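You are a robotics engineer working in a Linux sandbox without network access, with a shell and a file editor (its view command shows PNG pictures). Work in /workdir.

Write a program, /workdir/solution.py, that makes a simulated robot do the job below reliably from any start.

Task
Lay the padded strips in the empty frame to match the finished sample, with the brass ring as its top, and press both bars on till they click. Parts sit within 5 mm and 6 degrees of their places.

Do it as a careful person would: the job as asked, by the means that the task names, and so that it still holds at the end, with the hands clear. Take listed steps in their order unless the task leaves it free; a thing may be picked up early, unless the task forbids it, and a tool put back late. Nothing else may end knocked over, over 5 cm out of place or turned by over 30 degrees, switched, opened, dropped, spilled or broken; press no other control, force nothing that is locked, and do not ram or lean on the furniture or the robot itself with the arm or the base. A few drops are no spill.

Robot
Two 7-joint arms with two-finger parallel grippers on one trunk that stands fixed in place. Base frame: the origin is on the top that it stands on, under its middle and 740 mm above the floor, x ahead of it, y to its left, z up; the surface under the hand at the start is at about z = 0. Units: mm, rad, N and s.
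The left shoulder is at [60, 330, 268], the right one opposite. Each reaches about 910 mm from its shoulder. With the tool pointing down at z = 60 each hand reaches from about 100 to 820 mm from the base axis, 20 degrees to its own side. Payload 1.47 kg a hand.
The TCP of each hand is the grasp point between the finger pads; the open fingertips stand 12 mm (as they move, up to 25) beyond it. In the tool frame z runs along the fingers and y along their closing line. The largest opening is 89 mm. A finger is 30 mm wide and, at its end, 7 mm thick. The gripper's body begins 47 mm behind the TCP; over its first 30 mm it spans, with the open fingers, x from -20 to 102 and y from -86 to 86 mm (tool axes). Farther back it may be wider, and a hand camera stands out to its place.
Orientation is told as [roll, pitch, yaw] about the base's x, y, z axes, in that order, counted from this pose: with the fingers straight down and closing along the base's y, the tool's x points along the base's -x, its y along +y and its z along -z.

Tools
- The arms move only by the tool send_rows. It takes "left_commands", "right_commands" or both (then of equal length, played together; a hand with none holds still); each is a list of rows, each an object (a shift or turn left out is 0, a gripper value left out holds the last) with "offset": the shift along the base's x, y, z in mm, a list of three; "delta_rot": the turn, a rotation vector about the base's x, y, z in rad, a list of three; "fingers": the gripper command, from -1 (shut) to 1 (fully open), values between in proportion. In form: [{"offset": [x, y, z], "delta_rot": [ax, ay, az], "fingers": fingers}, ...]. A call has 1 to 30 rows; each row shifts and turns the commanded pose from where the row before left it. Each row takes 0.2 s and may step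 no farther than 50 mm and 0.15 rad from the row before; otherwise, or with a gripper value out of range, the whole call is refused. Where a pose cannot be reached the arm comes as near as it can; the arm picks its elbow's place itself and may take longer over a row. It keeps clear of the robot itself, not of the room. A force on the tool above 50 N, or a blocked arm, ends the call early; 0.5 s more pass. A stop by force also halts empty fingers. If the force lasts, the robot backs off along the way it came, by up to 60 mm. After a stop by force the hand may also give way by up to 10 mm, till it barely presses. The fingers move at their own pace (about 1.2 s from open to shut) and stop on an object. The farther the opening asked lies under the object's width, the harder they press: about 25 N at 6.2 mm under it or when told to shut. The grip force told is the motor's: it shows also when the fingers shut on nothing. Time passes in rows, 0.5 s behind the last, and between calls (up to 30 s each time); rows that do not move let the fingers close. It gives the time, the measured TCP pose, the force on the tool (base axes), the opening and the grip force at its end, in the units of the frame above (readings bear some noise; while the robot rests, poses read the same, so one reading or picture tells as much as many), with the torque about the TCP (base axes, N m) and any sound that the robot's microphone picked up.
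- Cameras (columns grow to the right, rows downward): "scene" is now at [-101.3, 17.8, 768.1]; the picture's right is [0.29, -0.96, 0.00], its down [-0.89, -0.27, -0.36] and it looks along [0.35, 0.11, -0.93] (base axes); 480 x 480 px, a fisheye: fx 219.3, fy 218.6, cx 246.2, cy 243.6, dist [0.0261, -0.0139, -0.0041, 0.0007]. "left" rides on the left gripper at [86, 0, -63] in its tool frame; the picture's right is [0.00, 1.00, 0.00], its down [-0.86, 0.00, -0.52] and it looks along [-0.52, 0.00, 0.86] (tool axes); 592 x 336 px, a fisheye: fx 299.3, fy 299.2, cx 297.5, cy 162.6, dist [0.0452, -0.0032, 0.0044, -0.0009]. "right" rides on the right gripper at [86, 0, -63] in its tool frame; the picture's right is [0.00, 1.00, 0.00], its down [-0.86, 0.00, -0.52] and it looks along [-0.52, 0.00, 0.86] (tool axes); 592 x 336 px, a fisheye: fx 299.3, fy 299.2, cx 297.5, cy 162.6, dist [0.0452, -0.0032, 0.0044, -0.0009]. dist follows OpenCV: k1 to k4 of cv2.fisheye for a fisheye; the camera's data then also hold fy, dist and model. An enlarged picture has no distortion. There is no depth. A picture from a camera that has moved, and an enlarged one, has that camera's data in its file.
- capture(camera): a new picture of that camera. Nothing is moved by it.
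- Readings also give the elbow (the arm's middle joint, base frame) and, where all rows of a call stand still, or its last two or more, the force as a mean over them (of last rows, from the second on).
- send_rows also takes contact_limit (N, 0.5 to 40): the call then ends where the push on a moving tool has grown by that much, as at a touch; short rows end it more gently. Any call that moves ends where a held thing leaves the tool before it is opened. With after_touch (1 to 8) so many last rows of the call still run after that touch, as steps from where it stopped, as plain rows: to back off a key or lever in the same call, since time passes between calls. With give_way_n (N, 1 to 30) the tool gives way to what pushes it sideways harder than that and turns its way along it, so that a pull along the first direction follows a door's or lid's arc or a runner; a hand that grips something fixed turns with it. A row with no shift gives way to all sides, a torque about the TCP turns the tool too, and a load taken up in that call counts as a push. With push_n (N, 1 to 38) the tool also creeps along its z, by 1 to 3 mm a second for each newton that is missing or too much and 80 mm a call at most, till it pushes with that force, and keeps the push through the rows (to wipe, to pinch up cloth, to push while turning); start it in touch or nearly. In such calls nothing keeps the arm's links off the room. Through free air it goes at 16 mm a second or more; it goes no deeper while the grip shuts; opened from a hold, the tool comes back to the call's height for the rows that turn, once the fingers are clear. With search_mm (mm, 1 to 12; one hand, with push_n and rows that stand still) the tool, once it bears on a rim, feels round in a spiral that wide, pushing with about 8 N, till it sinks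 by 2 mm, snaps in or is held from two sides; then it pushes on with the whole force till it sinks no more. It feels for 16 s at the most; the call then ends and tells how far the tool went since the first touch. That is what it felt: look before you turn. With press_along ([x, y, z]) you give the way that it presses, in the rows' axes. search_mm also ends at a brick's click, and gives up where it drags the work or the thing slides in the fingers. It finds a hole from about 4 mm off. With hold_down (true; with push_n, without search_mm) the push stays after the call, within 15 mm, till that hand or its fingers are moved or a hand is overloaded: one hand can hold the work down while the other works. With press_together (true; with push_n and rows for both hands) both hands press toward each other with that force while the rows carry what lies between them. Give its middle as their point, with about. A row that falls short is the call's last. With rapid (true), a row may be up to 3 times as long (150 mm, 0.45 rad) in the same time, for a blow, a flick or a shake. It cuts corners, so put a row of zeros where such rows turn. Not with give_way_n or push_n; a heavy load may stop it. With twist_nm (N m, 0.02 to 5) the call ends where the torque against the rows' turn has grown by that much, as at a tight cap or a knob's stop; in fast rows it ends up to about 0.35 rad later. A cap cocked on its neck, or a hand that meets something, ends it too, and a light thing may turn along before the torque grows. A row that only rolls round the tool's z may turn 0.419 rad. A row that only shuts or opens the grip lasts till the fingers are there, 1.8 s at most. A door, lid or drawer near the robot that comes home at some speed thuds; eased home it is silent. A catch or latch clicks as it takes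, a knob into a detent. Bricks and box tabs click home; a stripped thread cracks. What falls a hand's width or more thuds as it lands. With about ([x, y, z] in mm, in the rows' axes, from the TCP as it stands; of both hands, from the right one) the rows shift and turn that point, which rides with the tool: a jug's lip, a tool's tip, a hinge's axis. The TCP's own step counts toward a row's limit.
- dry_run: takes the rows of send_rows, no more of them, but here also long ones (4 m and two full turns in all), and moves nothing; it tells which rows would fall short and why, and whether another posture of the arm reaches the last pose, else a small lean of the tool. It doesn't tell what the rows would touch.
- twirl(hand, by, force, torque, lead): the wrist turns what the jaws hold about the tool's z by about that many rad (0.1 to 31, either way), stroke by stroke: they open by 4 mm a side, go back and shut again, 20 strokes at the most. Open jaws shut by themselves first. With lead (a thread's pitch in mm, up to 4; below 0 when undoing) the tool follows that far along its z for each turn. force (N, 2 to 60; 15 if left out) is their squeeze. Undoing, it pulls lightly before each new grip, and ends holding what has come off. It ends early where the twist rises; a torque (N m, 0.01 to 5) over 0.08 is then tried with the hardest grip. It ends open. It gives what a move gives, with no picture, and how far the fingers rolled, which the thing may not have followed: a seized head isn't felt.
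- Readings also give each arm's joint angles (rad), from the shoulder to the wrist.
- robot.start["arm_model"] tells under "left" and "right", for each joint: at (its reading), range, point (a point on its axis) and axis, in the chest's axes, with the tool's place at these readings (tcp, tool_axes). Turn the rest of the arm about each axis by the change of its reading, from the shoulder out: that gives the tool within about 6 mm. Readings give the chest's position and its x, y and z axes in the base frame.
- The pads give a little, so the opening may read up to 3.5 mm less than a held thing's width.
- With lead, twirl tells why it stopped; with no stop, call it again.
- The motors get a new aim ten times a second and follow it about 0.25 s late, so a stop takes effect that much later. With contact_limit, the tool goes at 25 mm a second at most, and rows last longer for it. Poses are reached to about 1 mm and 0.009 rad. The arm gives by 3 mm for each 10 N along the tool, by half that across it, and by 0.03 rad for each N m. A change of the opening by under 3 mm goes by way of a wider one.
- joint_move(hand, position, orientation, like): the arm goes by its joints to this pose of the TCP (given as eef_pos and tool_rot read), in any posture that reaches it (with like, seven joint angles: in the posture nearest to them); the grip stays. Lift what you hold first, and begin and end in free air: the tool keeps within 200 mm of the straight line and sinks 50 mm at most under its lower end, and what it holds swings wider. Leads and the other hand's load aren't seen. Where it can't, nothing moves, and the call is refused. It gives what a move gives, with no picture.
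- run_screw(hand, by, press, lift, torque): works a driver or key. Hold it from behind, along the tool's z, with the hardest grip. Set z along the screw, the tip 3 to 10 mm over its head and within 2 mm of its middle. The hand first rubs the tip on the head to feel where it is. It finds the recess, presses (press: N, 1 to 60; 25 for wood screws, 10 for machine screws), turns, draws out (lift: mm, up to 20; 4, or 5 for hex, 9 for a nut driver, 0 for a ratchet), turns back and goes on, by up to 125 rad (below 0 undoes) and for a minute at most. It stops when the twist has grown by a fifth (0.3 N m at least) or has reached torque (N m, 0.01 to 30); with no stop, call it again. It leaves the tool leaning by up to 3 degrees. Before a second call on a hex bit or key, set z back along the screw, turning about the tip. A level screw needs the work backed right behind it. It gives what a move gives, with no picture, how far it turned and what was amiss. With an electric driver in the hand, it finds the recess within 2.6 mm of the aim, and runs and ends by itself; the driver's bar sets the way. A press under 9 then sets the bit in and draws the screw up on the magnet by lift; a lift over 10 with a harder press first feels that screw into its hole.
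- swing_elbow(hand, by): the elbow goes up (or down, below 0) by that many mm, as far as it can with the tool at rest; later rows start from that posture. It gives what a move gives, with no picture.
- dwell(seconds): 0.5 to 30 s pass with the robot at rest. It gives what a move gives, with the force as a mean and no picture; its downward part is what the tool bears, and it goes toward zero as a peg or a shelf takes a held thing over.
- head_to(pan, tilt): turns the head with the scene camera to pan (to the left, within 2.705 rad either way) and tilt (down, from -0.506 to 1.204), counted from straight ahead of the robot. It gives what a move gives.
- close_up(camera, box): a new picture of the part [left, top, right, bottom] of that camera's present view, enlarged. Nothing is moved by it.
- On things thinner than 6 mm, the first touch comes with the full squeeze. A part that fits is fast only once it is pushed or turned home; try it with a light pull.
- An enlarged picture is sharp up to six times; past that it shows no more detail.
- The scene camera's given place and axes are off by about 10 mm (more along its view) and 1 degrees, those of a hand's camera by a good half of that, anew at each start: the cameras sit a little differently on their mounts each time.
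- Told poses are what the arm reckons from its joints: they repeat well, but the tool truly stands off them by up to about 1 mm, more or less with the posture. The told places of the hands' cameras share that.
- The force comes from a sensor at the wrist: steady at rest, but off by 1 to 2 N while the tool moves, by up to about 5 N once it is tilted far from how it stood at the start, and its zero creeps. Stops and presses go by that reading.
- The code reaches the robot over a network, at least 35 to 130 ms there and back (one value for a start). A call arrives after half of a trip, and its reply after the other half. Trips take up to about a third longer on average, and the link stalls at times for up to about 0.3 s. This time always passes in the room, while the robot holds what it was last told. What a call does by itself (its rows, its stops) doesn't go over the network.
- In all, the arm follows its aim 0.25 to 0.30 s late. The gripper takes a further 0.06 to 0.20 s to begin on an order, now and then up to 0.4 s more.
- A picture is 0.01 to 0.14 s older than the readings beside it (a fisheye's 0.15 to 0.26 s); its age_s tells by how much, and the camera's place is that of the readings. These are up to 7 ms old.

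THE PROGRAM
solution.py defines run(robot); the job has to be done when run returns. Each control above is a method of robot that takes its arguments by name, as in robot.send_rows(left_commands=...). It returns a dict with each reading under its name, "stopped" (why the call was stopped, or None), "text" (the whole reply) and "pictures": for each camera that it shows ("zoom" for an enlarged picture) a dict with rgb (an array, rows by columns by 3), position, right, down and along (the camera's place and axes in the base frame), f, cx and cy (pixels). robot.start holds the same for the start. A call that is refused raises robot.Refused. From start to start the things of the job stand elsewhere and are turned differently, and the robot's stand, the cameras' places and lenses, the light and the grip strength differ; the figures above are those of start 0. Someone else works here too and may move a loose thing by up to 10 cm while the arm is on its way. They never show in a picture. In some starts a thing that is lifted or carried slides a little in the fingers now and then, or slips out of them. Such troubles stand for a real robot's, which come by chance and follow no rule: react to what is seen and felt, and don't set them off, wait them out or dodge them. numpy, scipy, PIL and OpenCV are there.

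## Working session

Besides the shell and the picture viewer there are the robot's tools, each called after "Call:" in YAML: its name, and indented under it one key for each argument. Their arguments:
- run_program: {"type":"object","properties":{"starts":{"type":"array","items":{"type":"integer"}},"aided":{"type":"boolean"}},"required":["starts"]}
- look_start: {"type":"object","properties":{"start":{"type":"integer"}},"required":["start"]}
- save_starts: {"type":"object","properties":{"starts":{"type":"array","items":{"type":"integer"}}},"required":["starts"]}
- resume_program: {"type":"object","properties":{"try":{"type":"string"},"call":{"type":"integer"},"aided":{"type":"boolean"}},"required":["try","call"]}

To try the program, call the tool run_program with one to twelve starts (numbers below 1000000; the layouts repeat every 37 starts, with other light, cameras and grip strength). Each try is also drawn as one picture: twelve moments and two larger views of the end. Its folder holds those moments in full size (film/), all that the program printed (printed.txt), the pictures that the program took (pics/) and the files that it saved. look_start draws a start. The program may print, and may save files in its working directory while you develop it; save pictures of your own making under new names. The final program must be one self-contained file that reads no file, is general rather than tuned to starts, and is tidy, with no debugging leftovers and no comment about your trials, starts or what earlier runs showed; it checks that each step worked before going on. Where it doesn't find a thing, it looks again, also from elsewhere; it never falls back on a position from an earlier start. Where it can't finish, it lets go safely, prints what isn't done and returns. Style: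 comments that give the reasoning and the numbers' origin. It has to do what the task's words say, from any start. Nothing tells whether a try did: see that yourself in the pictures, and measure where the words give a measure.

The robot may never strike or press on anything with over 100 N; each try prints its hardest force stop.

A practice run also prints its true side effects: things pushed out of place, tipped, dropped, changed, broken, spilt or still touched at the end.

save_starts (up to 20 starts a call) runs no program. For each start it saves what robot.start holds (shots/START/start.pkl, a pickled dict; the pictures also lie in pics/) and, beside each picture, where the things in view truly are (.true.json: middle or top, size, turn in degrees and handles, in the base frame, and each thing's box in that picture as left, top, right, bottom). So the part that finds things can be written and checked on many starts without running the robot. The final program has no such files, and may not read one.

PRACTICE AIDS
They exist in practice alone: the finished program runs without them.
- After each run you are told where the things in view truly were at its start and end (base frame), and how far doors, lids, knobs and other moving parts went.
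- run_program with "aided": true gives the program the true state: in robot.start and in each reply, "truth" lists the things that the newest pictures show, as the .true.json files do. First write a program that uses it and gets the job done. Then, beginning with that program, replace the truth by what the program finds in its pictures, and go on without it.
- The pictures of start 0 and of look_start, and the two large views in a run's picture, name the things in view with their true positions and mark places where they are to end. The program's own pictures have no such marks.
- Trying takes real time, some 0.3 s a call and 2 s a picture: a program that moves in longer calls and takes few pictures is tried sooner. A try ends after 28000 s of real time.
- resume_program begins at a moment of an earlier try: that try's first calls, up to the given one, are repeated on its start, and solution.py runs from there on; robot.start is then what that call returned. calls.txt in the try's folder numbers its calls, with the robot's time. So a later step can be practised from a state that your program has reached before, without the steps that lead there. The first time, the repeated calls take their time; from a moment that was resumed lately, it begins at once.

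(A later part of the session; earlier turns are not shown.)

```bash
cd /workdir && sed -n 830,1190p src_v11/e_job.py; cat src_v11/f_run.py
```

```text
        spot = next(filter(handy, likely[:8]), (likely or spots)[0])
        tool = spot[-1]
        note("set down", np.array(spot[:3]), tool, way=way)
        part.put.append(outcome(spot).p)
        arm.travel(tool.shifted(Z * 65))
        self.still_held(grasp, part)
        if arm.feel(tool.shifted(Z * (TRAY + 8)), 3.0, step=5):
            arm.feel(tool.shifted(Z * -6), 2.0, step=2)
        if grasp.slid or arm.pose.p[2] > tool.p[2] + TRAY + 4:
            # If it hangs aslant, its lower end touches first; 8 N turn it level between the pads.
            arm.feel(tool.shifted(Z * -6), 8.0)
        note("down", arm.pose, want=tool.p, force=arm.force)
        if arm.pose.p[2] > tool.p[2] + TRAY + 8 and not grasp.slid:
            raise Trouble(f"{part} met something above the table")
        arm.grip(grasp.width + (4.5 if way else 8))
        self.let_go(part, outcome(spot))
        part.fell |= bool(way or grasp.slid)
        if way:
            part.facing = part.pose.R[:2, 2]
            # Loosened, it leans back on the upper finger, which rolls it over its edge.
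            arm.move(arm.aim.shifted(turn(Z, spot[2]) @ Y * -way * SWEEP + 2 * Z), step=4)
        arm.move(lifted(arm.aim, 20), lifted(arm.aim, 20).shifted(Z * 50), step=20)
        peek(arm, part)

    # ------------------------------------------------------------------------ laying

    def over_frame(self, grasp, part):
        """Carries the part over the frame and measures both; gives the pose that lays it."""
        arm = grasp.arm
        for _ in range(3):
            way = self.way_in(arm, part, grasp.held)
            if way is None:
                break
            arm.travel(way[0])
            self.still_held(grasp, part)
            view, hover = arm.look(), arm.aim
            held = self.check_hold(grasp, part, view)
            if held is None:
                part.doubts += 1
                grasp.slid, grasp.direct = True, False
                raise Trouble(f"{part} doesn't sit in the fingers as it was taken")
            grasp.held, arm.load = held, load_of(part, held)
            # Held near its end, the hand's own small turns would swing the other end too far.
            if abs(held.p[0]) > 0.7 * part.half[0] + 2:
                break
            view.block_box(hover @ held, -part.half - 2, part.half + 2)
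            if self.check_frame(arm, view):
                note("frame", self.frame)
                return max(self.slot_tools(part, held), key=lambda t: t.R[:, 1] @ way[1].R[:, 1])
        grasp.direct = False
        raise Trouble(f"{part} can't be laid as it is held, or the frame isn't where it was")

    def check_hold(self, grasp, part, view):
        """How the part sits in the hand, or None. A slide is believed once two views show it."""
        arm, hover, pale = grasp.arm, grasp.arm.aim, part.colour in CHECKS
        # The first four put the part's end against something else than the felt.
        asides = [hover.shifted(hover.R @ by) for by in ((110, 0, 0), (0, 150, 0), (0, -150, 0),
                                                         (-230, 0, 0), (70, 0, 0), (0, 0, -80))]
        poses = [p for p, gap in zip(asides, arm.feasible(asides, arm.opening)[1]) if gap > 5]
        # Pale cloth in the hand's shadow hardly shows against the felt, so it isn't tried there.
        poses = [None] * (not pale) + poses
        # One that has pitched between the pads still fits a level hold by about 0.55.
        need = 0.3 if pale else max(0.3, 0.62 - 0.1 * part.doubts)
        seen, best = [grasp.held], (need, None)
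        for k, pose in enumerate(poses):
            if pose:
                arm.move(pose)
                view = arm.look()
            self.still_held(grasp, part)
            sure, held = self.in_hand(grasp, part, view)
            if sure > 0.3:
                if any(abs(held.p[0] - other.p[0]) < 3 for other in seen):
                    best = max(best, (sure, held), key=lambda b: b[0])
                seen.append(held)
            if best[1] and best[0] > (0.6 if pale else 0.75) - 0.05 * k:
                break
        return best[1]

    def room_for_tips(self, grasp, tool):
        """How far over the pose tool the fingertips stay just above the strips that lie there."""
        reach = fingertip(grasp.width) + grasp.arm.tip_error
        tips = tool([(x, s * (grasp.width / 2 + 3.5), reach) for x in (-15, 15) for s in (1, -1)])
        over_strips = any(box_distance((self.frame @ p.slot).inv()(tips)[:, :2], -p.half[:2],
                                       p.half[:2]).min() < 2 for p in self.parts if p.done)
        return (TOP + 1.0 - tips[:, 2].min()) * over_strips

    def free_sides(self, part):
        """The ways along and across a strip's place in which nothing has been laid yet."""
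        away, axis = self.frame.R @ self.lay @ (-1, 1, 0), self.frame.R @ part.slot.R[:, 0]
        return axis * (axis @ away), away - axis * (axis @ away)

    def lay_strip(self, grasp, part):
        arm = grasp.arm
        home = self.over_frame(grasp, part)
        rise = max(1.2, self.room_for_tips(grasp, home))
        along, across = self.free_sides(part)
        against_rail = (self.frame.R @ part.slot.p) @ across > INNER - WIDE
        # After a misfit it starts farther off, to sweep home whatever stuck out into its place;
        # but toward a rail's pegs there are only 5.5 mm, so the middle of that is tried first.
        aside, by_pegs = ((ASIDE, 3.2), (9, 4.2), (16, 2))[part.misfits % 3]
        by_along, by_across = (
            way * (by_pegs if against_rail and abs(way @ self.frame.R[:, 1]) > 0.5 else aside)
            for way in (along, across))
        note("lay", home, rise=rise, tight=against_rail, aside=aside)
        start = home.shifted(by_along + by_across)
        arm.move(start.shifted(Z * 60), start.shifted(Z * (HIGH + 8)))
        part.misfits += 1
        if against_rail:
            # The gap is hardly wider than the strip. The rail is lower than the strips, so this
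            # one is first slid against them over it; then its leading end is dipped, to meet
            # the end rail while the other end still clears the one opposite.
            step = RAIL - FLOOR
            high = self.lower(grasp, part, start.shifted(Z * step), max(rise - step, 2.5))
            level = home.shifted(by_along - OVERRUN * across + Z * (step + high))
            arm.move(level, step=2)
            arm.settle(level)
            note("level", arm.pose, want=level.p, force=arm.force)
            middle = Pose(self.frame(part.slot.p))
            dip = turn(np.cross(along, Z), DIP / part.half[0])
            dipped = middle @ Pose(R=dip) @ middle.inv() @ home
            # It no longer presses on its neighbours, or it would drag the frame along by them.
            end = dipped.shifted(Z * max(DIP + high - 0.5, self.room_for_tips(grasp, dipped))
                                 - 2 * OVERRUN * along)
            lag = (arm.aim.p - arm.pose.p) * (1, 1, 0)
            end = end.shifted(Z * self.lower(grasp, part, end.shifted(by_along + lag), 0))
        else:
            high = self.lower(grasp, part, start, rise)
            end = home.shifted(Z * high - OVERRUN * (along + across))
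        # In a tight gap it goes on till the end rail is felt: let go half a millimetre short,
        # its other end would come down on the rail opposite.
        rest = arm.force
        for more in (0, 0.7, 1.4, 2.1) if against_rail else (0,):
            arm.move(end.shifted(-more * along), step=2)
            arm.settle(end.shifted(-more * along))
            note("end", arm.pose, want=end.p, more=more, felt=(arm.force - rest) @ along, turn=rotvec(end.R @ arm.pose.R.T))
            if (arm.force - rest) @ along > 0.8:
                break
        self.still_held(grasp, part)
        arm.grip(grasp.width + 7)
        self.let_go(part, self.frame @ part.slot)
        self.press_home(arm, part, arm.clicks)

    @staticmethod
    def lower(grasp, part, floor, height):
        """Lowers the held part to that height over the pose floor; gives where it is left."""
        arm = grasp.arm
        if arm.feel(floor.shifted(Z * height), 3.0):
            return height
        met = arm.pose.p[2] - floor.p[2]
        note("lower", arm.pose, met=met, force=arm.force)
        # Rails and strips stand 8 to 18 mm over the felt. A touch much lower than that only
        # means that the part hangs low in the fingers; a higher one, that it hangs aslant.
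        if met > HIGH + 1:
            grasp.slid, grasp.direct = True, False
        if met > 4.5:
            raise Trouble(f"{part} met something {met:.1f} mm too high")
        return max(height, met + 1)

    def nearly_home(self, part):
        """Whether the part lies flat in its place, or a strip so near that no finger fits in."""
        off = (self.frame @ part.slot).inv() @ part.pose
        if not upright(off) or abs(off.p[2]) > 3:
            return False
        if part.is_bar:
            return np.abs(off.p).max() < 3 and abs(np.sin(off.yaw)) < 0.04
        along, across = np.array(self.free_sides(part)) @ (part.pose.p - self.frame(part.slot.p))
        skew = np.sin(2 * off.yaw) / 2 if part.is_square else np.sin(off.yaw)
        return -3 < along < part.half[0] and -3 < across < 25 and abs(skew) < 0.35

    def push_home(self, arm, part):
        """Pushes a strip into its place with the shut fingers, from the side and then the end."""
        along, across = self.free_sides(part)
        tool = max(self.slot_tools(part, Pose(Z * (fingertip(0) + HIGH / 2 - DEPTH), DOWN)),
                   key=lambda t: t.R[:, 1] @ arm.pose.R[:, 1]).shifted(Z * arm.tip_error)
        corners = part.pose(box_points(-part.half, part.half)) - self.frame(part.slot.p)
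        # In line with an outermost strip there may stand a peg; the fingers pass outside it.
        outward = (self.frame.R @ part.slot.p) @ across
        past_peg = across * np.sign(outward) * 9 * (abs(outward) > INNER - WIDE)
        # The shut fingertips measure 14 by 30 mm.
        for way, half, finger, abreast in (
                (across, part.half[1], 7, along * (corners.mean(0) @ along)),
                (along, part.half[0], 15, past_peg)):
            out = (corners @ way).max() - half
            if out > 1.5:
                end = tool.shifted(abreast + way * (half + finger - OVERRUN))
                start = end.shifted(way * (out + 4))
                note("push", start, out=out)
                arm.travel(lifted(start, 40))
                arm.grip(0)
                if arm.feel(start, 3.0):
                    arm.move(end, step=3)
                    arm.settle(end)
                elif out > 5:
                    # Less than that may be the error of the look alone.
                    raise Trouble(f"the fingers didn't get down beside {part}")
                peek(arm, part)
                arm.move(arm.aim.shifted(way * 2), lifted(arm.aim.shifted(way * 2), 40))

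    def press(self, arm, point, newtons):
        """Presses on a point with the shut fingertips; gives how much higher it felt it."""
        touch = Pose(point + Z * (fingertip(0) + arm.tip_error), straight_down(arm.pose))
        above = lifted(touch, 14)
        if np.linalg.norm((arm.pose.p - touch.p)[:2]) > 2 or arm.opening > 2:
            arm.move(Pose((*arm.aim.p[:2], max(above.p[2], arm.aim.p[2] + 9)), arm.aim.R), above)
            arm.grip(0)
        arm.feel(lifted(touch, -3 - 0.4 * newtons), newtons, step=2.0)
        note("press", newtons, high=arm.pose.p[2] - touch.p[2], force=arm.force)
        return arm.pose.p[2] - touch.p[2]

    def press_home(self, arm, part, clicks):
        """Presses on a part that lies in its place, and calls it done if it lies as it should."""
        place = self.frame @ part.slot
        if part.is_bar:
            # Free of the fingers, it centres itself on the pegs as it is pressed.
            for side, newtons in ((0, 10.0), (1, 25.0), (-1, 25.0), (0, 25.0)):
                # Over a peg, or as near to it as the arm reaches.
                points = place([(side * x, 0, BAR[2] / 2 - SNAP) for x in (PEG_ALONG, 55, 30, 0)])
                gaps = arm.feasible([Pose(p + Z * fingertip(0), arm.aim.R) for p in points], 0)[1]
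                proud = self.press(arm, points[np.argmax([*(gaps[:-1] > 0), True])], newtons)
                part.clicked |= arm.clicks > clicks
                # Still on top of a peg, it isn't forced; but a click can jolt the hand back as far.
                if abs(proud) < 2 if part.clicked else abs(proud) > PEG - 3:
                    break
            if not part.clicked:
                print(f"no click was heard from {part}")
        else:
            # A light touch tells whether it lies on the felt; a firm one frees it if it's wedged.
            proud = self.press(arm, place(Z * HIGH / 2), 3.0)
            if proud > 1.5:
                proud = self.press(arm, place(Z * HIGH / 2), 12.0)
        part.done = abs(proud) < 2
        arm.move(arm.aim.shifted(Z * 8), arm.aim.shifted(Z * 55), opening=32)
        if not part.done:
            part.fell |= part.is_bar
            raise Trouble(f"{part} doesn't lie flat in its place: its top is off by {proud:.1f} mm")
        part.pose = place

    def fit_bar(self, grasp, part):
        arm, clicks, part.clicked = grasp.arm, grasp.arm.clicks, False
        home = self.over_frame(grasp, part)
        middle = self.frame @ part.slot
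        arm.move(home.shifted(Z * 50), home.shifted(Z * (PEG + 5)))
        # The pegs' chamfers catch it from 1.3 mm off. If it comes down on their tops instead,
        # it is tried that much to each side and turned each way, as along, across and yaw.
        singly = [s * np.array(by) for by in ((0, 1.1, 0), (1.4, 0, 0), (0, 0, 0.014))
                  for s in (1, -1)]
        for by in [(0, 0, 0), *singly, *box_points((-1.6, -1.3, 0), (1.6, 1.3, 0))[::2]]:
            above = (slid(middle, by) @ middle.inv() @ home).shifted(Z * (PEG + 2.5))
            arm.move(arm.aim.shifted(Z * (above.p[2] - arm.aim.p[2])), above)
            arm.settle(above)
            arm.feel(arm.aim.shifted(Z * -PEG), 8.0, step=1.5)
            note("on pegs", np.array(by), high=arm.pose.p[2] - home.p[2], force=arm.force)
            self.still_held(grasp, part)
            if arm.pose.p[2] - home.p[2] < PEG - 3:
                break
        else:
            raise Trouble(f"{part} doesn't find the pegs")
        arm.grip(grasp.width + 10)
        self.let_go(part, middle)
        self.press_home(arm, part, clicks)

    # ------------------------------------------------------------------------ the whole

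    def prepare(self):
        """Reads the sample, finds the frame and the parts, and fits the cameras to them."""
        if not self.furniture:
            # Nothing is known of the room yet, but straight up from the start the way is free.
            for arm in self.arms:
                arm.joint_move(PARKED)
        self.read_the_sample()
        self.survey()
        if not self.spot_frame(self.chart):
            raise Trouble("the frame can't be found")
        for arm in sorted(self.arms, key=lambda a: -np.linalg.norm(a.shoulder - self.frame.p)):
            self.calibrate(arm)
            note("calibrated", arm.hand, self.frame, mount=arm.mount * (1, 1, 1, 100, 100, 100), tip=arm.tip_error)
        self.calibrate_scene()
        self.resurvey()
        self.ready = True
        save(self, "prep")

    def step(self):
        """The next thing to do, from what is known now."""
        grasp = self.holding
        if not self.ready:
            self.prepare()
        elif grasp is None and not self.placers(self.left_over()[0]):
            self.shift_frame()
        elif grasp is None:
            self.take(self.left_over()[0])
        elif not grasp.direct or grasp.tries > 1:
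            # After two failures in one hold, the hold itself is in doubt.
            grasp.slid |= grasp.tries > 1
            self.set_down(grasp, grasp.part)
        else:
            grasp.tries += 1
            (self.fit_bar if grasp.part.is_bar else self.lay_strip)(grasp, grasp.part)

    def left_over(self):
        return [part for part in self.parts if not part.done]

    def recover(self):
        """After trouble: a lost part is written off, and the hands go up out of the clutter."""
        grasp = self.holding
        if grasp:
            # Fingers that have lost their part need a moment to shut.
            grasp.arm.call("dwell", seconds=0.5)
            if grasp.arm.opening < grasp.width - 5:
                fell_at = grasp.arm.pose @ grasp.held
                self.let_go(grasp.part, Pose.flat(*fell_at.p[:2], 13, fell_at.yaw))
                grasp.part.fell = True
        for arm in self.arms:
            if arm.pose.p[2] < 95:
                arm.move(arm.aim.shifted(Z * (100 - arm.aim.p[2])), step=15, contact_limit=20)
            if not self.ready:
                # The scene camera is needed next.
                arm.park()

    def attempt(self, action):
        """Tells whether the action went through; if not, says why and makes the hands safe."""
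        for next_action in (action, self.recover):
            try:
                next_action()
                return next_action is action
            except FAILURES as why:
                print(why)
        return False

    def work(self):
        """Steps on until all is done, or until STEPS in a row have finished no part."""
        fruitless = 0
        while (self.left_over() or not self.ready) and fruitless < STEPS:
            before = len(self.left_over())
            self.attempt(self.step)
            fruitless += 1 if self.ready else STEPS / 4
            if len(self.left_over()) < before:
                fruitless = 0
                save(self, "p%02d" % (18 - len(self.left_over())))
                note("saved", 18 - len(self.left_over()), real=time.time() - T0)

    def release_here(self):
        """Lowers what is held onto whatever lies under it and lets go."""
        grasp, arm = self.holding, self.holding.arm
        arm.feel(Pose((*arm.aim.p[:2], 20), arm.aim.R), 3.0)
        arm.grip(grasp.width + 12)
        self.let_go(grasp.part, None)
        self.recover()

    def leave(self):
        """Puts down what is still held and takes both hands away."""
        if self.holding:
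            self.attempt(lambda: self.set_down(self.holding, self.holding.part))
        if self.holding:
            self.attempt(self.release_here)
        for arm in self.arms:
            self.attempt(arm.park)


def run(robot):
    job = Job(robot)
    job.work()
    job.leave()
    if not job.ready:
        print("Not done: the sample or the frame couldn't be made out, so nothing was laid.")
    elif job.left_over():
        print("Not done:", ", ".join(map(str, job.left_over())))
    else:
        print("All strips are laid and both bars are on.")
```

```bash
cd /workdir && ls -d runs/054* runs/055* && f=$(ls -d runs/054* | head -1) && awk '/def push\(self/,/def shift_frame/' $f/solution.py; grep -n "def feasible" -A45 src/b_arm.py; grep -n "def postures" -A40 src/b_arm.py; tail -5 runs/055_start258/printed.txt; tail -3 runs/055_start258/calls.txt
```

```text
runs/054_start252
runs/054_start253
runs/054_start255
runs/054_start257
runs/054_start258
runs/054_start261
runs/055_start252
runs/055_start254
runs/055_start255
runs/055_start258
runs/055_start259
runs/055_start261
    def push(self, part, level, pushes, gap, newtons):
        """Makes the best of these pushes with the shut fingers; gives how far the thing went.

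        Each is the point to push on and the way to go, both in level's axes, and a cost.
        The fingers go down gap mm behind the side that this point is on.
        """
        options, leans = [], [(Z, 0), *itertools.product((X, Y), LEANS[1:])]
        for yaw, (axis, lean) in itertools.product(np.arange(8) * np.pi / 4, leans):
            R = turn(Z, yaw) @ turn(axis, lean) @ DOWN
            # The shut fingertips measure 30 by 14 mm, and their last 9 mm may touch the thing.
            tips = box_points((-15, -7, fingertip(0) - 9), (15, 7, fingertip(0))) @ R.T
            lowest = tips[tips[:, 2] < tips[:, 2].min() + 1].mean(0)
            for point, way, cost in pushes:
                ahead = unit(way).round()
                leading = tips[np.argmax(tips @ (ahead - Z / 100))] - lowest
                start = Pose(point - lowest - ahead * (leading @ ahead + gap), R)
                # If the corner that leads is a high one, it rides up on the thing and jams it.
                options.append((level @ start, level.R @ (way + gap * ahead),
                                cost + 10 * abs(lean) + 2 * leading[2]))
        starts, ways, costs = zip(*options)
        # A push that is needed again from the same place hasn't worked.
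        costs += 3 * self.crowding(part, starts, [0] * len(starts)) + [
            20 * sum(near_any(start.p, [p]) for p in self.pushed_from) for start in starts]
        poses = [*starts, *(s.shifted(Z * 45) for s in starts), *map(Pose.shifted, starts, ways)]
        ranked = []
        for arm in self.arms:
            gaps = arm.feasible(poses, 0)[1].reshape(3, -1).min(0)
            ranked += [(costs[i] - min(gaps[i], 10) / 2, i, arm) for i in np.flatnonzero(gaps > 0)]
        if not ranked:
            raise Trouble(f"no hand can get at {part or 'the frame'}")
        _, i, arm = min(ranked, key=lambda r: r[0])
        start, way, went = lifted(starts[i], arm.tip_error), ways[i], 0
        note("push", arm.hand, start, way=way, cost=_)
        self.pushed_from.append(start.p)
        arm.grip(0)
        arm.travel(start.shifted(Z * 45))
        if arm.feel(start):
            arm.feel(start.shifted(way), newtons)
            went = max(0, (arm.pose.p - start.p) @ unit(way) - gap)
        note("  pushed", arm.pose, force=arm.force, went=went)
        arm.move(arm.aim.shifted(-4 * unit(way)), arm.aim.shifted(Z * 50 - 4 * unit(way)))
        arm.grip(32)
        return went * unit(way)

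    def shove(self, part):
        """Pushes a part that can't be gripped toward more room, where a hand can get at it."""
        level, half = part.footprint()
        room = self.room(~self.occupied(part))
        outline = box_points(-half * (1, 1, 0), half * (1, 1, 0), 5)
        part.failed.clear()
        part.doubts += 1

        def cost_of(shift, swing=0.0):
            after = level @ Pose.flat(*shift, swing)
            stuck = self.best_grasp(part, after @ level.inv() @ part.pose) is None
            return 20 * stuck - np.minimum(self.chart.at(room, after(outline)), 25).mean()

        pushes = []
        for way in (X, -X, Y, -Y):
            cost = cost_of(35 * way)
            pushes += [((X * at - way) * half, 35 * way, cost)
                       for at in ((-0.7, 0, 0.7) if way[1] else (0,))]
        # Close along a wall no finger gets behind it. But an end that is pushed aslant, within
        # the pads' friction of about 0.5, goes with the fingers and swings out.
        for way, out in itertools.product((X, -X), (Y, -Y)):
            cost = cost_of(70 * way + 15 * out, -way[0] * out[1] * np.arctan2(15, half[0])) + 3
            pushes += [((out * at - way) * half - 3 * Z, 70 * way + 30 * out, cost + 5 * at)
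                       for at in (0, 0.5, 1)]
        # A strip slides at under 1 N, and the sensor is off by up to 2 N on the move.
        part.pose = part.pose.shifted(self.push(part, level, pushes, 4, 5.0))

    def shift_frame(self):
194:    def feasible(self, poses, opening, load=None):
195-        q, reached = self.postures(poses)
196-        gaps = np.full(len(q), -1e3)
197-        if reached.any():
198-            gaps[reached] = self.clearance(q[reached], opening, load)
199-        return q, gaps
200-
201-    def call(self, control, **arguments):
202-        try:
203-            reply = getattr(self.robot, control)(**arguments)
204-        except self.robot.Refused as why:
205-            raise Refusal(f"{control} was refused: {why}") from None
206-        self.readings.update(reply)
207-        self.clicks += any(line.startswith("heard") and ("snap" in line or "click" in line)
208-                           for line in reply["text"].splitlines())
209-        return reply
210-
211-    def move(self, *poses, opening=None, step=30.0, **options):
212-        """In straight lines through the poses, step mm a row; the fingers move meanwhile."""
213-        rows, last = [], self.aim
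214-        for pose in poses:
215-            shift, twist = pose.p - last.p, rotvec(pose.R @ last.R.T)
216-            count = int(max(np.linalg.norm(shift) / step, np.linalg.norm(twist) / 0.1)) + 1
217-            rows += [{"offset": (shift / count).tolist(), "delta_rot": (twist / count).tolist()}
218-                     for _ in range(count)]
219-            last = pose
220-        if opening is not None:
221-            rows[0]["fingers"] = opening / 44.5 - 1
222-        reply = self.call("send_rows", **{self.hand + "_commands": rows}, **options)
223-        strayed = np.linalg.norm(self.pose.p - last.p) > 4
224-        self.aim = self.pose if reply["stopped"] or strayed else last
225-        if not options and (reply["stopped"] or strayed):
226-            raise Trouble(f"the {self.hand} arm fell short: {reply['stopped']}")
227-        return reply
228-
229-    def feel(self, pose, newtons=4.0, step=4.0):
230-        """Slowly to the pose, stopping at a touch; tells whether it got there freely."""
231-        reply = self.move(pose, step=step, contact_limit=newtons)
232-        return not reply["stopped"] and np.linalg.norm(self.pose.p - pose.p) < 3
233-
234-    def settle(self, pose, within=0.35):
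235-        """The joints stick about a millimetre short of their aim, so it aims past by the miss."""
236-        rest = self.force
237-        for _ in range(3):
238-            shift, twist = pose.p - self.pose.p, rotvec(pose.R @ self.pose.R.T)
239-            if (max(np.abs(shift).max(), 80 * np.abs(twist).max()) < within
140:    def postures(self, poses):
141-        """Joint angles for each pose with the elbow upright, and whether they reach it well."""
142-        goal_p, goal_R = np.array([t.p for t in poses]), np.array([t.R for t in poses])
143-        out = goal_p - 200 * goal_R[:, :, 2] - self.shoulder
144-        bearing = np.arctan2(out[:, 1], out[:, 0])
145-        yaw = np.arctan2(-goal_R[:, 0, 1], goal_R[:, 1, 1])
146-        q = np.tile([0, 0.3, 0, 1.8, 0, 1.0, 0], (len(poses), 1))
147-        q[:, 0], q[:, 6] = np.sign(self.axes[0, 2]) * np.array([bearing,
148-                                                                wrap(np.pi - yaw + bearing)])
149-        for _ in range(22):
150-            R, p = self.links(q)
151-            tcp = R[:, 7] @ self.tcp.p + p[:, 7]
152-            twist = np.cross(R[:, 7] @ self.tcp.R, goal_R, axis=1).sum(2) / 2
153-            error = np.hstack([(goal_p - tcp) / 300, twist])
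154-            axes = np.einsum("nijk,ik->nij", R[:, :7], self.axes)
155-            levers = tcp[:, None] - np.einsum("nijk,ik->nij", R[:, :7], self.points) - p[:, :7]
156-            Jt = np.concatenate([np.cross(axes, levers) / 300, axes], 2)
157-            Jt[:, 2] = 0
158-            step = (Jt @ np.linalg.solve(Jt.transpose(0, 2, 1) @ Jt + 1e-3 * np.eye(6),
159-                                         error[..., None]))[..., 0]
160-            q += step / np.maximum(np.abs(step).max(1, keepdims=True) / 0.4, 1)
161-        q[:, 6] = wrap(q[:, 6])
162-        # Close to a joint's end or with a straight arm, rows make the elbow swing far out.
163-        room = np.minimum(q - self.limits[0], self.limits[1] - q)
164-        return q, ((np.abs(error).max(1) < 1e-3) & (room.min(1) > 0.12) & (room[:, 6] > 0.2)
165-                   & (q[:, 3] > 0.62) & (np.abs(q[:, 4]) < 2))
166-
167-    def balls(self, q, opening, load=None):
168-        """The balls of the links and those of the hand with its load, for many postures."""
169-        R, p = self.links(q)
170-        hand = np.vstack([hand_balls(opening), self.load if load is None else load])
171-        links = np.einsum("nijk,ik->nij", R[:, self.link_of], self.link_balls[:, :3])
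172-        in_hand = self.tcp(hand[:, :3]) @ R[:, 7].transpose(0, 2, 1) + p[:, 7:]
173-        return [np.dstack([centres, np.tile(radii, (len(q), 1))]) for centres, radii in
174-                ((links + p[:, self.link_of], self.link_balls[:, 3]), (in_hand, hand[:, 3]))]
175-
176-    def body(self, q=None):
177-        links, hand = self.balls((self.q if q is None else q)[None], self.opening)
178-        return np.vstack([self.foot, self.column, links[0], hand[0]])
179-
180-    def clearance(self, q, opening, load=None):
 159 #103 look left z=250.00 slant=0.50 side=0.00 across=-0.35
 163 #106    way <693.6 518.3 9.0|-0.000 0.001 1.524> belief=1.00 odds=1.00 o=0.83
 163 #106    way <693.5 518.5 10.0|1.571 0.000 1.532> belief=0.50 odds=0.01 o=0.79
 163 #106    way <693.9 518.2 10.0|-1.570 0.001 1.528> belief=0.50 odds=1.00 o=0.82
 163 #106 fit the pink piece of 112 mm <693.6 518.3 9.0|-0.000 0.001 1.524> q=0.97 L=110.73 o=0.83 e=[1 1] truth=[693.0, 518.0, 9.0],-92.0,0
104 161.4 s joint_move
105 162.6 s dwell
106 162.6 s capture
```

```bash
cd /workdir && cat r_wall.py; for d in runs/054*; do echo == $d; grep -v "^ *$" $d/printed.txt | cut -c1-220 | tail -22; done
```

```text
def run(robot):
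    global JOB
    job = JOB = Job(Spy(robot))
    rng = np.random.default_rng(int(robot.start["pictures"]["scene"]["rgb"].sum()))
    while not job.ready: job.attempt(job.prepare)
    part = job.parts[rng.choice([1, 4, 17, 6, 8, 12, 4, 3])]
    d = rng.choice([10, 16, 24])
    note("EXPERIMENT", part, d=d)
    for _ in range(8):
        if job.holding and not job.holding.direct:
            job.attempt(lambda: job.set_down(job.holding, part))
        if job.holding: break
        job.attempt(lambda: job.take(part))
    grasp = job.holding; arm = grasp.arm
    table, _, (far, _, _) = job.table
    side = 1 if arm.hand == 'left' else -1
    for extra, yaw in itertools.product((50, 120, 180, 240), (np.pi / 2, -np.pi / 2)):
        y = table.inv()(job.sample.p)[1] + side * (130 + part.half[0] + extra)
        pose = part.resting(*table((far - 85, y, 0))[:2], turn(Z, table.yaw + yaw), 0)
        tool = pose @ grasp.held.inv()
        if job.chart.at(job.room(~job.occupied(part)), pose(box_points((-part.half[0], -45, 0), (part.half[0], 45, 0), 7))).min() > 0 and arm.feasible([tool, tool.shifted(65 * Z)], grasp.width + 8)[1].min() > 0: break
    else:
        note("no place"); job.leave(); return
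    arm.travel(tool.shifted(65 * Z)); arm.feel(tool.shifted(Z * 16), 3.0, step=5); arm.feel(tool.shifted(-6 * Z), 2.0, step=2)
    arm.grip(grasp.width + 8); job.let_go(part, pose); arm.move(arm.aim.shifted(Z * 70))
    level, half = part.footprint(); way = Y * np.sign(level.R[0, 1])
    part.pose = part.pose.shifted(job.push(part, level, [(-way * half - 6 * Z, way * (85 - half[1] - d), 0)], 4, 9.0))

    job.pushed_from.clear()
    note("AT WALL", part.pose, far=far, table=table)
    for _ in range(8):
        if job.holding: break
        job.attempt(lambda: job.take(part))
    note("RESULT", job.holding is not None)
    job.leave()
    job.look_at_frame(); f0 = job.frame
    way = [Y, X, -X][rng.integers(3)]
    pushes = [(way * INNER + Z * (TRAY + 1.5), way * 16, 0), (Z * (TRAY + 1.5) - way * OUTER, way * 16, 5)]
    job.attempt(lambda: job.push(None, job.frame, pushes, 6, 7.0))
    job.look_at_frame()
    note("FRAME", way, f0.inv() @ job.frame)
    job.leave()
    note("END", real=time.time() - T0)
    builtins.print('\n' * 3000)
== runs/054_start252
 154 #97   pushed <662.0 -397.8 29.1|-0.599 0.002 1.565> force=[-0.2 -2.5 0] went=74.85
 157 #99 look right z=250.00 slant=0.50 side=0.45 across=0.50
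 164 #103 locate a bar ('<703.2 -275.3 9.0|0.000 0.000 1.538>', '225.00', '0.51', np.int64(-1)) ('<702.7 -303.4 13.0|0.000 0.000 1.448>', '225.00', '0.55', np.int64(-1))
 164 #103 look right z=250.00 slant=0.50 side=0.45 across=0.04
 171 #107    way <706.2 -273.1 9.0|-0.000 0.000 1.460> belief=1.00 odds=1.00 o=0.73
 171 #107    way <704.9 -272.6 17.7|1.226 -0.026 1.448> belief=0.50 odds=1.00 o=0.77
 171 #107    way <705.6 -271.8 14.3|-1.113 -0.035 1.448> belief=0.50 odds=1.00 o=0.63
 171 #107 fit a bar <706.2 -273.1 9.0|-0.000 0.000 1.460> q=0.84 L=225.00 o=0.73 e=[1 1] truth=[541.0, -320.0, 14.0],-60.0,7
 171 #107 push right <687.5 -403.3 30.8|-0.450 0.000 1.460> way=[-21.6 76.9 0] cost=-9.02
 189 #112   pushed <671.2 -346.1 31.1|-0.450 0.000 1.463> force=[0 0.3 0.2] went=55.52
 191 #114 look right z=170.00 slant=0.50 side=-0.45 across=0.63
 199 #118 locate a bar ('<705.8 -219.5 9.0|0.000 0.000 1.323>', '225.00', '0.68', np.int64(-1))
 199 #118 look right z=250.00 slant=0.25 side=0.45 across=0.06
 206 #122    way <707.1 -217.8 9.0|-0.000 -0.001 1.300> belief=1.00 odds=1.00 o=0.82
 206 #122    way <705.4 -218.3 18.3|1.145 -0.002 1.292> belief=0.50 odds=1.00 o=0.66
 206 #122    way <706.9 -218.2 15.7|-0.965 -0.042 1.291> belief=0.50 odds=1.00 o=0.43
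 206 #122 fit a bar <707.1 -217.8 9.0|-0.000 -0.001 1.300> q=0.92 L=225.00 o=0.82 e=[1 1] truth=[541.0, -320.0, 14.0],-60.0,7
 216 #127 grip right <671.8 -325.7 30.8|-0.004 -0.602 1.014> want=[673.2 -324.5 30.3] width=31.60 direct=False skew=True
 217 #128 RESULT True
 217 #128 set down [620 -450 1.2] <576.3 -555.5 31.0|0.000 -0.600 1.178> way=0
 220 #129 TROUBLE a bar slipped out of the fingers
 228 #132 END real=303.09
== runs/054_start253
  85 #68 look right z=170.00 slant=0.50 side=0.00 across=0.50
  94 #72 locate a bar ('<589.5 17.3 13.0|0.000 0.000 2.892>', '225.00', '0.91', np.int64(1)) ('<589.3 17.1 13.0|0.000 0.000 2.897>', '225.00', '0.93', np.int64(1))
 100 #76    way <591.9 18.6 16.1|0.044 -0.049 2.863> belief=1.00 odds=1.00 o=0.87
 100 #76    way <592.8 17.2 21.5|0.717 -0.090 2.867> belief=0.50 odds=1.00 o=0.57
 100 #76    way <589.0 21.5 25.0|-0.709 -0.050 2.863> belief=0.50 odds=1.00 o=0.73
 100 #76 fit a bar <591.9 18.6 16.1|0.044 -0.049 2.863> q=0.91 L=225.00 o=0.87 e=[1 1] truth=[537.0, -167.0, 17.0],-104.0,0
 106 #79 grip right <550.7 32.0 44.6|-0.042 0.045 -0.276> want=[550.7 31.6 44] width=25.90 direct=True skew=False
 123 #86 push left <611.9 -30.5 29.4|0.300 0.000 -1.573> way=[68 -0.2 0] cost=6.27
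 137 #92   pushed <611.8 -30.2 30.2|0.302 0.002 -1.576> force=[-0.9 0.1 0.3] went=0
 140 #94 AT WALL <642.8 -30.6 9.0|0.000 0.000 -1.573> far=727.84 table=<0.0 0.0 0.0|0.000 0.000 -0.003>
 140 #94 look right z=115.00 slant=0.50 side=0.00 across=0.50
 151 #100 locate a bar ('<643.5 -30.9 9.0|0.000 0.000 -1.564>', '225.00', '0.93', np.int64(1)) ('<641.4 -28.7 13.0|0.000 0.000 1.577>', '225.00', '0.90', np.int64(1))
 164 #107    way <642.8 -29.6 9.0|-0.000 -0.002 -1.568> belief=1.00 odds=1.00 o=0.63
 164 #107    way <643.1 -30.2 11.6|0.996 0.006 -1.567> belief=0.50 odds=1.00 o=0.50
 164 #107    way <641.8 -30.2 10.3|-1.143 0.003 -1.570> belief=0.50 odds=1.00 o=0.58
 164 #107 fit a bar <642.8 -29.6 9.0|-0.000 -0.002 -1.568> q=0.92 L=225.00 o=0.63 e=[1 1] truth=[537.0, -167.0, 17.0],-104.0,0
 170 #110 grip left <643.3 -74.1 36.3|-0.005 0.007 1.576> want=[642.9 -74.1 35.1] width=25.90 direct=True skew=False
 172 #111 RESULT True
 172 #111 set down [620 -60 1.6] <620.0 -104.7 36.0|0.000 0.000 1.571> way=0
 180 #114 down <620.2 -104.7 36.5|0.001 0.001 1.572> want=[620 -104.7 36] force=[-0.1 0.1 0]
 183 #117 peek <619.9 -105.2 106.1|0.001 0.001 1.571> 34.00 [-0.5 0.4 0.1] [537.0, -167.0, 17.0],-104.0,0
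 187 #119 END real=241.57
== runs/054_start255
  76 #61 look right z=115.00 slant=0.50 side=0.00 across=0.50
  85 #65 locate the cream piece of 92 mm ('<385.2 -1.0 13.0|0.000 0.000 3.094>', '95.68', '0.88', np.int64(1)) ('<385.1 -1.1 13.0|0.000 0.000 3.092>', '95.81', '0.89', np.int64(1)) ('<630.9 33.0 13.0|0.000 0.000 0.827>',
  91 #69    way <385.7 1.7 17.0|0.000 -0.001 3.090> belief=1.00 odds=1.00 o=0.93
  91 #69    way <385.8 1.4 18.0|1.570 0.001 3.090> belief=0.50 odds=1.00 o=0.53
  91 #69    way <386.1 2.9 19.3|-1.235 0.018 -0.062> belief=0.50 odds=0.01 o=0.77
  91 #69 fit the cream piece of 92 mm <385.7 1.7 17.0|0.000 -0.001 3.090> q=0.88 L=93.02 o=0.93 e=[1 1] truth=[387.0, 3.0, 17.0],177.0,0
  97 #72 grip right <385.8 2.1 45.5|0.000 -0.001 3.093> want=[385.8 1.7 44.9] width=19.50 direct=True skew=False
 113 #79 push right <624.4 -371.1 28.7|-0.300 0.000 1.555> way=[71 -1.1 0] cost=8.38
 122 #83   pushed <645.3 -371.3 27.6|-0.298 0.002 1.555> force=[-0.3 0.1 0.1] went=16.85
 124 #85 AT WALL <669.0 -371.8 9.0|0.000 0.000 1.555> far=742.86 table=<0.0 0.0 0.0|0.000 0.000 -0.016>
 124 #85 look right z=170.00 slant=0.50 side=0.00 across=0.46
 128 #88 locate the cream piece of 92 mm ('<673.6 -371.1 9.0|0.000 0.000 1.566>', '92.08', '0.88', np.int64(1)) ('<500.2 -243.2 13.0|0.000 0.000 1.500>', '92.00', '0.35', np.int64(-1)) ('<671.6 -371.9 13.0|0.000 0.000 1.
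 133 #92    way <673.5 -370.9 9.0|0.000 -0.002 1.564> belief=1.00 odds=1.00 o=0.93
 133 #92    way <672.1 -371.1 10.0|1.571 -0.000 1.571> belief=0.50 odds=0.05 o=0.75
 133 #92    way <673.6 -371.1 10.0|-1.570 -0.000 1.571> belief=0.50 odds=1.00 o=0.75
 133 #92 fit the cream piece of 92 mm <673.5 -370.9 9.0|0.000 -0.002 1.564> q=0.86 L=92.00 o=0.93 e=[1 1] truth=[674.0, -371.0, 9.0],90.0,0
 142 #98 grip right <669.7 -384.1 32.3|0.007 -0.600 1.263> want=[669.4 -384.1 32.6] width=19.50 direct=False skew=True
 143 #99 RESULT True
 143 #99 set down [650 -450 1.2] <644.8 -462.7 32.3|-0.000 -0.600 1.178> way=0
 153 #103 down <644.5 -462.8 32.2|0.004 -0.599 1.180> want=[644.8 -462.7 32.3] force=[-1 0 0.9]
 156 #106 peek <640.2 -472.8 98.1|0.000 -0.599 1.178> 27.60 [-0.3 0.3 -0.1] [651.0, -448.0, 9.0],67.0,0
 162 #109 END real=228.57
== runs/054_start257
 293 #166 locate the cream piece of 92 mm ('<687.2 198.4 9.0|0.000 0.000 1.503>', '92.85', '0.84', np.int64(1)) ('<684.7 199.4 13.0|0.000 0.000 1.505>', '90.76', '0.84', np.int64(1))
 293 #166 look left z=250.00 slant=0.50 side=0.45 across=-0.22
 299 #169    way <686.8 198.4 9.0|-0.000 -0.000 1.515> belief=1.00 odds=1.00 o=0.81
 299 #169    way <685.8 198.4 10.0|1.571 -0.001 1.523> belief=0.75 odds=0.08 o=0.87
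 299 #169    way <687.3 198.3 10.0|-1.571 -0.001 1.523> belief=0.75 odds=1.00 o=0.87
 299 #169    way <687.4 198.4 9.0|0.000 0.000 -1.625> belief=0.75 odds=0.08 o=0.74
 299 #169 fit the cream piece of 92 mm <686.8 198.4 9.0|-0.000 -0.000 1.515> q=0.86 L=91.41 o=0.81 e=[1 1] truth=[687.0, 200.0, 9.0],-93.0,0
 299 #169 push left <678.8 133.7 31.1|-0.450 -0.000 1.515> way=[-25.8 75.6 0] cost=-21.91
 317 #174   pushed <652.9 210.2 30.5|-0.447 -0.002 1.518> force=[0.2 -0.1 -0.3] went=76.73
 320 #176 look left z=115.00 slant=0.50 side=0.45 across=0.63
 325 #180 locate the cream piece of 92 mm ('<688.8 261.8 9.0|0.000 0.000 1.383>', '93.67', '0.44', np.int64(-1)) ('<685.6 262.2 13.0|0.000 0.000 1.392>', '90.34', '0.82', np.int64(1))
 336 #185    way <687.8 261.9 9.0|0.000 -0.000 1.389> belief=1.00 odds=1.00 o=0.80
 336 #185    way <686.6 261.7 11.7|1.840 -0.009 1.392> belief=0.75 odds=0.01 o=0.83
 336 #185    way <687.8 261.7 11.8|-1.326 -0.007 1.393> belief=0.75 odds=1.00 o=0.82
 336 #185    way <688.1 262.0 9.0|-0.000 0.000 -1.751> belief=0.75 odds=0.01 o=0.68
 336 #185 fit the cream piece of 92 mm <687.8 261.9 9.0|0.000 -0.000 1.389> q=0.84 L=90.78 o=0.80 e=[1 1] truth=[689.0, 263.0, 9.0],-100.0,0
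 342 #188 grip left <668.8 216.8 29.2|0.000 0.854 -2.349> want=[668.7 217 29.1] width=25.60 direct=False skew=True
 344 #189 RESULT True
 344 #189 set down [620 330 4.3] <600.5 283.0 29.4|0.000 0.850 -1.963> way=0
 353 #193 down <601.1 283.0 29.3|-0.002 0.854 -1.960> want=[600.5 283 29.4] force=[-0.1 -0.2 0.9]
 356 #196 peek <594.3 268.8 91.7|0.004 0.845 -1.958> 33.10 [0.2 0.2 -0.1] [605.0, 337.0, 9.0],-87.0,0
 361 #198 END real=457.98
== runs/054_start258
 134 #87 AT WALL <696.0 537.8 9.0|0.000 0.000 1.579> far=731.92 table=<0.0 0.0 0.0|0.000 0.000 0.008>
 134 #87 look left z=250.00 slant=0.50 side=0.00 across=0.46
 143 #91 locate the white piece of 152 mm ('<695.7 536.8 9.0|0.000 0.000 1.525>', '154.67', '0.94', np.int64(1)) ('<694.1 537.5 13.0|0.000 0.000 1.525>', '152.52', '0.93', np.int64(1))
 143 #91 look left z=250.00 slant=0.25 side=-0.45 across=-0.40
 146 #94    way <696.1 537.0 9.0|-0.000 0.000 1.522> belief=1.00 odds=1.00 o=0.90
 146 #94    way <694.9 537.1 10.0|1.572 0.000 1.524> belief=0.50 odds=0.60 o=0.77
 146 #94    way <696.4 537.0 10.0|-1.570 0.000 1.524> belief=0.50 odds=1.00 o=0.77
 146 #94 fit the white piece of 152 mm <696.1 537.0 9.0|-0.000 0.000 1.522> q=0.94 L=151.59 o=0.90 e=[1 1] truth=[695.0, 538.0, 9.0],-92.0,0
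 146 #94 push left <687.2 442.3 31.0|0.450 0.000 -1.619> way=[-26.4 75.4 0] cost=-20.98
 165 #99   pushed <661.6 518.1 30.2|0.449 -0.004 -1.618> force=[-0.2 -0.2 -0.9] went=75.98
 168 #101 look left z=170.00 slant=0.50 side=0.00 across=0.46
 173 #105 locate the white piece of 152 mm ('<695.6 605.7 9.0|0.000 0.000 1.434>', '155.70', '0.36', np.int64(1)) ('<694.8 606.7 13.0|0.000 0.000 1.445>', '151.19', '0.91', np.int64(1))
 180 #110    way <695.6 605.9 9.0|-0.000 0.001 1.444> belief=1.00 odds=1.00 o=0.72
 180 #110    way <694.1 605.8 13.5|1.800 -0.017 1.450> belief=0.50 odds=0.12 o=0.82
 180 #110    way <695.6 605.6 13.2|-1.340 -0.017 1.449> belief=0.50 odds=1.00 o=0.82
 180 #110 fit the white piece of 152 mm <695.6 605.9 9.0|-0.000 0.001 1.444> q=0.91 L=151.52 o=0.72 e=[1 1] truth=[696.0, 606.0, 9.0],-97.0,0
 186 #113 grip left <675.7 530.2 29.5|0.007 0.852 -2.292> want=[675.2 530.3 29.2] width=24.30 direct=False skew=True
 188 #114 RESULT True
 188 #114 set down [560 -300 3.1] <479.4 -300.0 29.6|0.000 0.850 3.142> way=0
 192 #116     joint_move ['stopped (left hand): the held thing left the tool; the commanded pose is now the measured one']
 194 #116 TROUBLE the left arm was stopped: stopped (left hand): the held thing left the tool; the commanded pose is now the measured one
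 199 #119 END real=269.42
== runs/054_start261
  73 #61 look right z=115.00 slant=0.50 side=0.00 across=0.50
  84 #65 locate the orange piece of 112 mm ('<345.4 -532.8 13.0|0.000 0.000 1.525>', '112.86', '0.68', np.int64(1)) ('<343.0 -531.5 13.0|0.000 0.000 1.520>', '116.17', '0.98', np.int64(1))
  88 #69    way <345.7 -531.9 17.0|0.000 -0.001 1.519> belief=1.00 odds=1.00 o=0.90
  88 #69    way <345.5 -532.0 18.0|1.570 0.000 1.516> belief=0.50 odds=1.00 o=0.54
  88 #69    way <345.9 -532.2 18.0|-1.571 0.001 1.525> belief=0.50 odds=0.10 o=0.61
  88 #69 fit the orange piece of 112 mm <345.7 -531.9 17.0|0.000 -0.001 1.519> q=0.97 L=112.88 o=0.90 e=[1 1] truth=[289.0, 236.0, 17.0],103.0,0
  95 #73 grip right <344.9 -544.3 44.9|0.000 0.002 1.515> want=[345 -544.5 45.3] width=19.60 direct=True skew=False
 108 #79 push right <614.8 -348.5 29.1|-0.300 -0.000 1.594> way=[71 1.6 0] cost=8.38
 117 #83   pushed <642.0 -347.4 30.5|-0.300 -0.001 1.595> force=[-0.1 -0.2 2] went=23.18
 119 #85 AT WALL <665.8 -347.3 9.0|0.000 0.000 1.594> far=719.49 table=<0.0 0.0 0.0|0.000 0.000 0.023>
 119 #85 look right z=170.00 slant=0.50 side=0.00 across=0.46
 123 #88 locate the orange piece of 112 mm ('<667.0 -347.3 9.0|0.000 0.000 1.586>', '112.92', '0.97', np.int64(1)) ('<665.3 -348.1 13.0|0.000 0.000 1.586>', '110.86', '0.97', np.int64(1))
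 128 #92    way <666.5 -347.1 9.0|-0.000 -0.002 1.588> belief=1.00 odds=1.00 o=0.87
 128 #92    way <666.3 -347.6 10.0|1.571 0.002 1.591> belief=0.50 odds=0.01 o=0.73
 128 #92    way <666.9 -347.3 10.0|-1.570 -0.000 1.604> belief=0.50 odds=1.00 o=0.74
 128 #92 fit the orange piece of 112 mm <666.5 -347.1 9.0|-0.000 -0.002 1.588> q=0.96 L=112.60 o=0.87 e=[1 1] truth=[289.0, 236.0, 17.0],103.0,0
 134 #95 grip right <662.8 -360.7 34.3|-0.000 -0.601 1.286> want=[662.5 -360.6 33] width=19.60 direct=False skew=True
 136 #96 RESULT True
 136 #96 set down [650 -510 1.2] <644.6 -523.0 34.3|0.000 -0.600 1.178> way=0
 145 #100 down <645.0 -523.0 34.4|0.004 -0.600 1.178> want=[644.6 -523 34.3] force=[-0.3 -0.1 0.6]
 147 #103 peek <640.4 -533.6 100.2|0.003 -0.599 1.176> 27.60 [0.3 0 -0.5] [289.0, 236.0, 17.0],103.0,0
 153 #105 END real=223.42
```

```bash
cd /workdir && sed -n 178,200p src/b_arm.py; grep -n "def box_gaps" -A12 src/a_base.py; grep -n "def ball_gaps" -A12 src/*.py; cat ed.py; cat k5.py | head -30; cat tst.py | head -30
```

```text
        return np.vstack([self.foot, self.column, links[0], hand[0]])

    def clearance(self, q, opening, load=None):
        """The gap to the furniture and to the robot itself, with the other arm parked."""
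        links, hand = self.balls(q, opening, load)
        moving = np.concatenate([links, hand], 1)
        forearm = np.concatenate([links[:, self.link_of >= 5], hand], 1)
        # The controller keeps a hand up to 31 mm off the arms' columns, by how it is turned.
        column = np.minimum(ball_gaps(forearm, self.column), ball_gaps(moving, self.other.column))
        # Lower down it reckons with wide open fingers, and keeps those 45 mm off an arm's foot.
        foot = ball_gaps(self.balls(q, 89, NO_LOAD)[1], self.other.foot)
        # The furniture is known from the scene camera only, to about 10 mm.
        return np.min([box_gaps(moving, self.furniture) - 10, column - 31, foot - 45,
                       ball_gaps(moving, np.vstack([POLE, self.other.body(PARKED)])) - 8,
                       (links[..., 2] - links[..., 3]).min(1) - CLUTTER], 0)

    def feasible(self, poses, opening, load=None):
        q, reached = self.postures(poses)
        gaps = np.full(len(q), -1e3)
        if reached.any():
            gaps[reached] = self.clearance(q[reached], opening, load)
        return q, gaps

src/b_arm.py:60:def ball_gaps(a, b):
src/b_arm.py-61-    """For each set of balls in a, the least gap to any ball in b."""
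src/b_arm.py-62-    apart = np.sqrt(np.maximum((a[..., :3] ** 2).sum(-1)[..., None] + (b[:, :3] ** 2).sum(-1)
src/b_arm.py-63-                               - 2 * a[..., :3] @ b[:, :3].T, 0))
src/b_arm.py-64-    return (apart - a[..., 3:] - b[:, 3]).min((-1, -2))
src/b_arm.py-65-
src/b_arm.py-66-
src/b_arm.py-67-def box_gaps(balls, boxes):
src/b_arm.py-68-    """For each set of balls, the least gap to any of the boxes (pose, low, high)."""
src/b_arm.py-69-    gaps = [(box_distance(pose.inv()(balls[..., :3]), low, high) - balls[..., 3]).min(-1)
src/b_arm.py-70-            for pose, low, high in boxes]
src/b_arm.py-71-    return np.min(gaps + [np.full(balls.shape[:-2], 1e3)], 0)
src/b_arm.py-72-

def sub(path,pairs):
    path='/workdir/src/'+path
    s=open(path).read()
    for a,b in pairs:
        assert s.count(a)==1,(path,a,s.count(a))
        s=s.replace(a,b)
    open(path,'w').write(s)
def between(path,a,b,new):
    path='/workdir/src/'+path
    s=open(path).read(); i=s.index(a); j=s.index(b,i+1) if b else len(s)
    open(path,'w').write(s[:i]+new+s[j:])
from k1 import *
j=replay('049_start261')
j.spot_frame(j.chart)
j.furniture_=j.furniture
class Stop(Exception): pass
def try_push(j,part):
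    got={}
    def grip(o): raise Stop
    for a in j.arms: a.grip=grip
    old=lib.note
    lib.note=lambda *a,**k: got.update(a=a,k=k)
    p=part.pose
    try: j.shove(part)
    except Stop: pass
    except Trouble as e: got=None
    lib.note=old; part.pose=p; j.pushed_from.clear()
    return got
if __name__=='__main__':
  part=j.parts[4]
  for y in map(int,sys.argv[1:]):
    for yaw in (90,80,70,-80):
        row=[]
        for d in (0,5,10,20):
            a=np.radians(yaw)
            ext=abs(np.cos(a))*46+abs(np.sin(a))*10
            x=716-d-ext
            part.pose=j.table[0]@Pose.flat(x,y,9,a); part.failed=[]
            g=j.best_grasp(part)
            if g: row.append('G')
            else:
# smoke test of the rarely used branches' syntax: names used but never defined
import ast,builtins,sys
src=open(sys.argv[1] if len(sys.argv)>1 else 'solution.py').read(); tree=ast.parse(src)
defined=set(dir(builtins))
for n in ast.walk(tree):
    if isinstance(n,(ast.FunctionDef,ast.ClassDef)): defined.add(n.name)
    elif isinstance(n,ast.Name) and isinstance(n.ctx,ast.Store): defined.add(n.id)
    elif isinstance(n,ast.arg): defined.add(n.arg)
    elif isinstance(n,ast.alias): defined.add((n.asname or n.name).split('.')[0])
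    elif isinstance(n,ast.ExceptHandler) and n.name: defined.add(n.name)
used={n.id for n in ast.walk(tree) if isinstance(n,ast.Name) and isinstance(n.ctx,ast.Load)}
print('undefined',used-defined)
attrs={n.attr for n in ast.walk(tree) if isinstance(n,ast.Attribute) and isinstance(n.ctx,ast.Load)}
print('unused',sorted(d for d in defined-set(dir(builtins))-used-attrs))
print('unused attrs',sorted({n.attr for n in ast.walk(tree) if isinstance(n,ast.Attribute) and isinstance(n.ctx,ast.Store)}-attrs))
```

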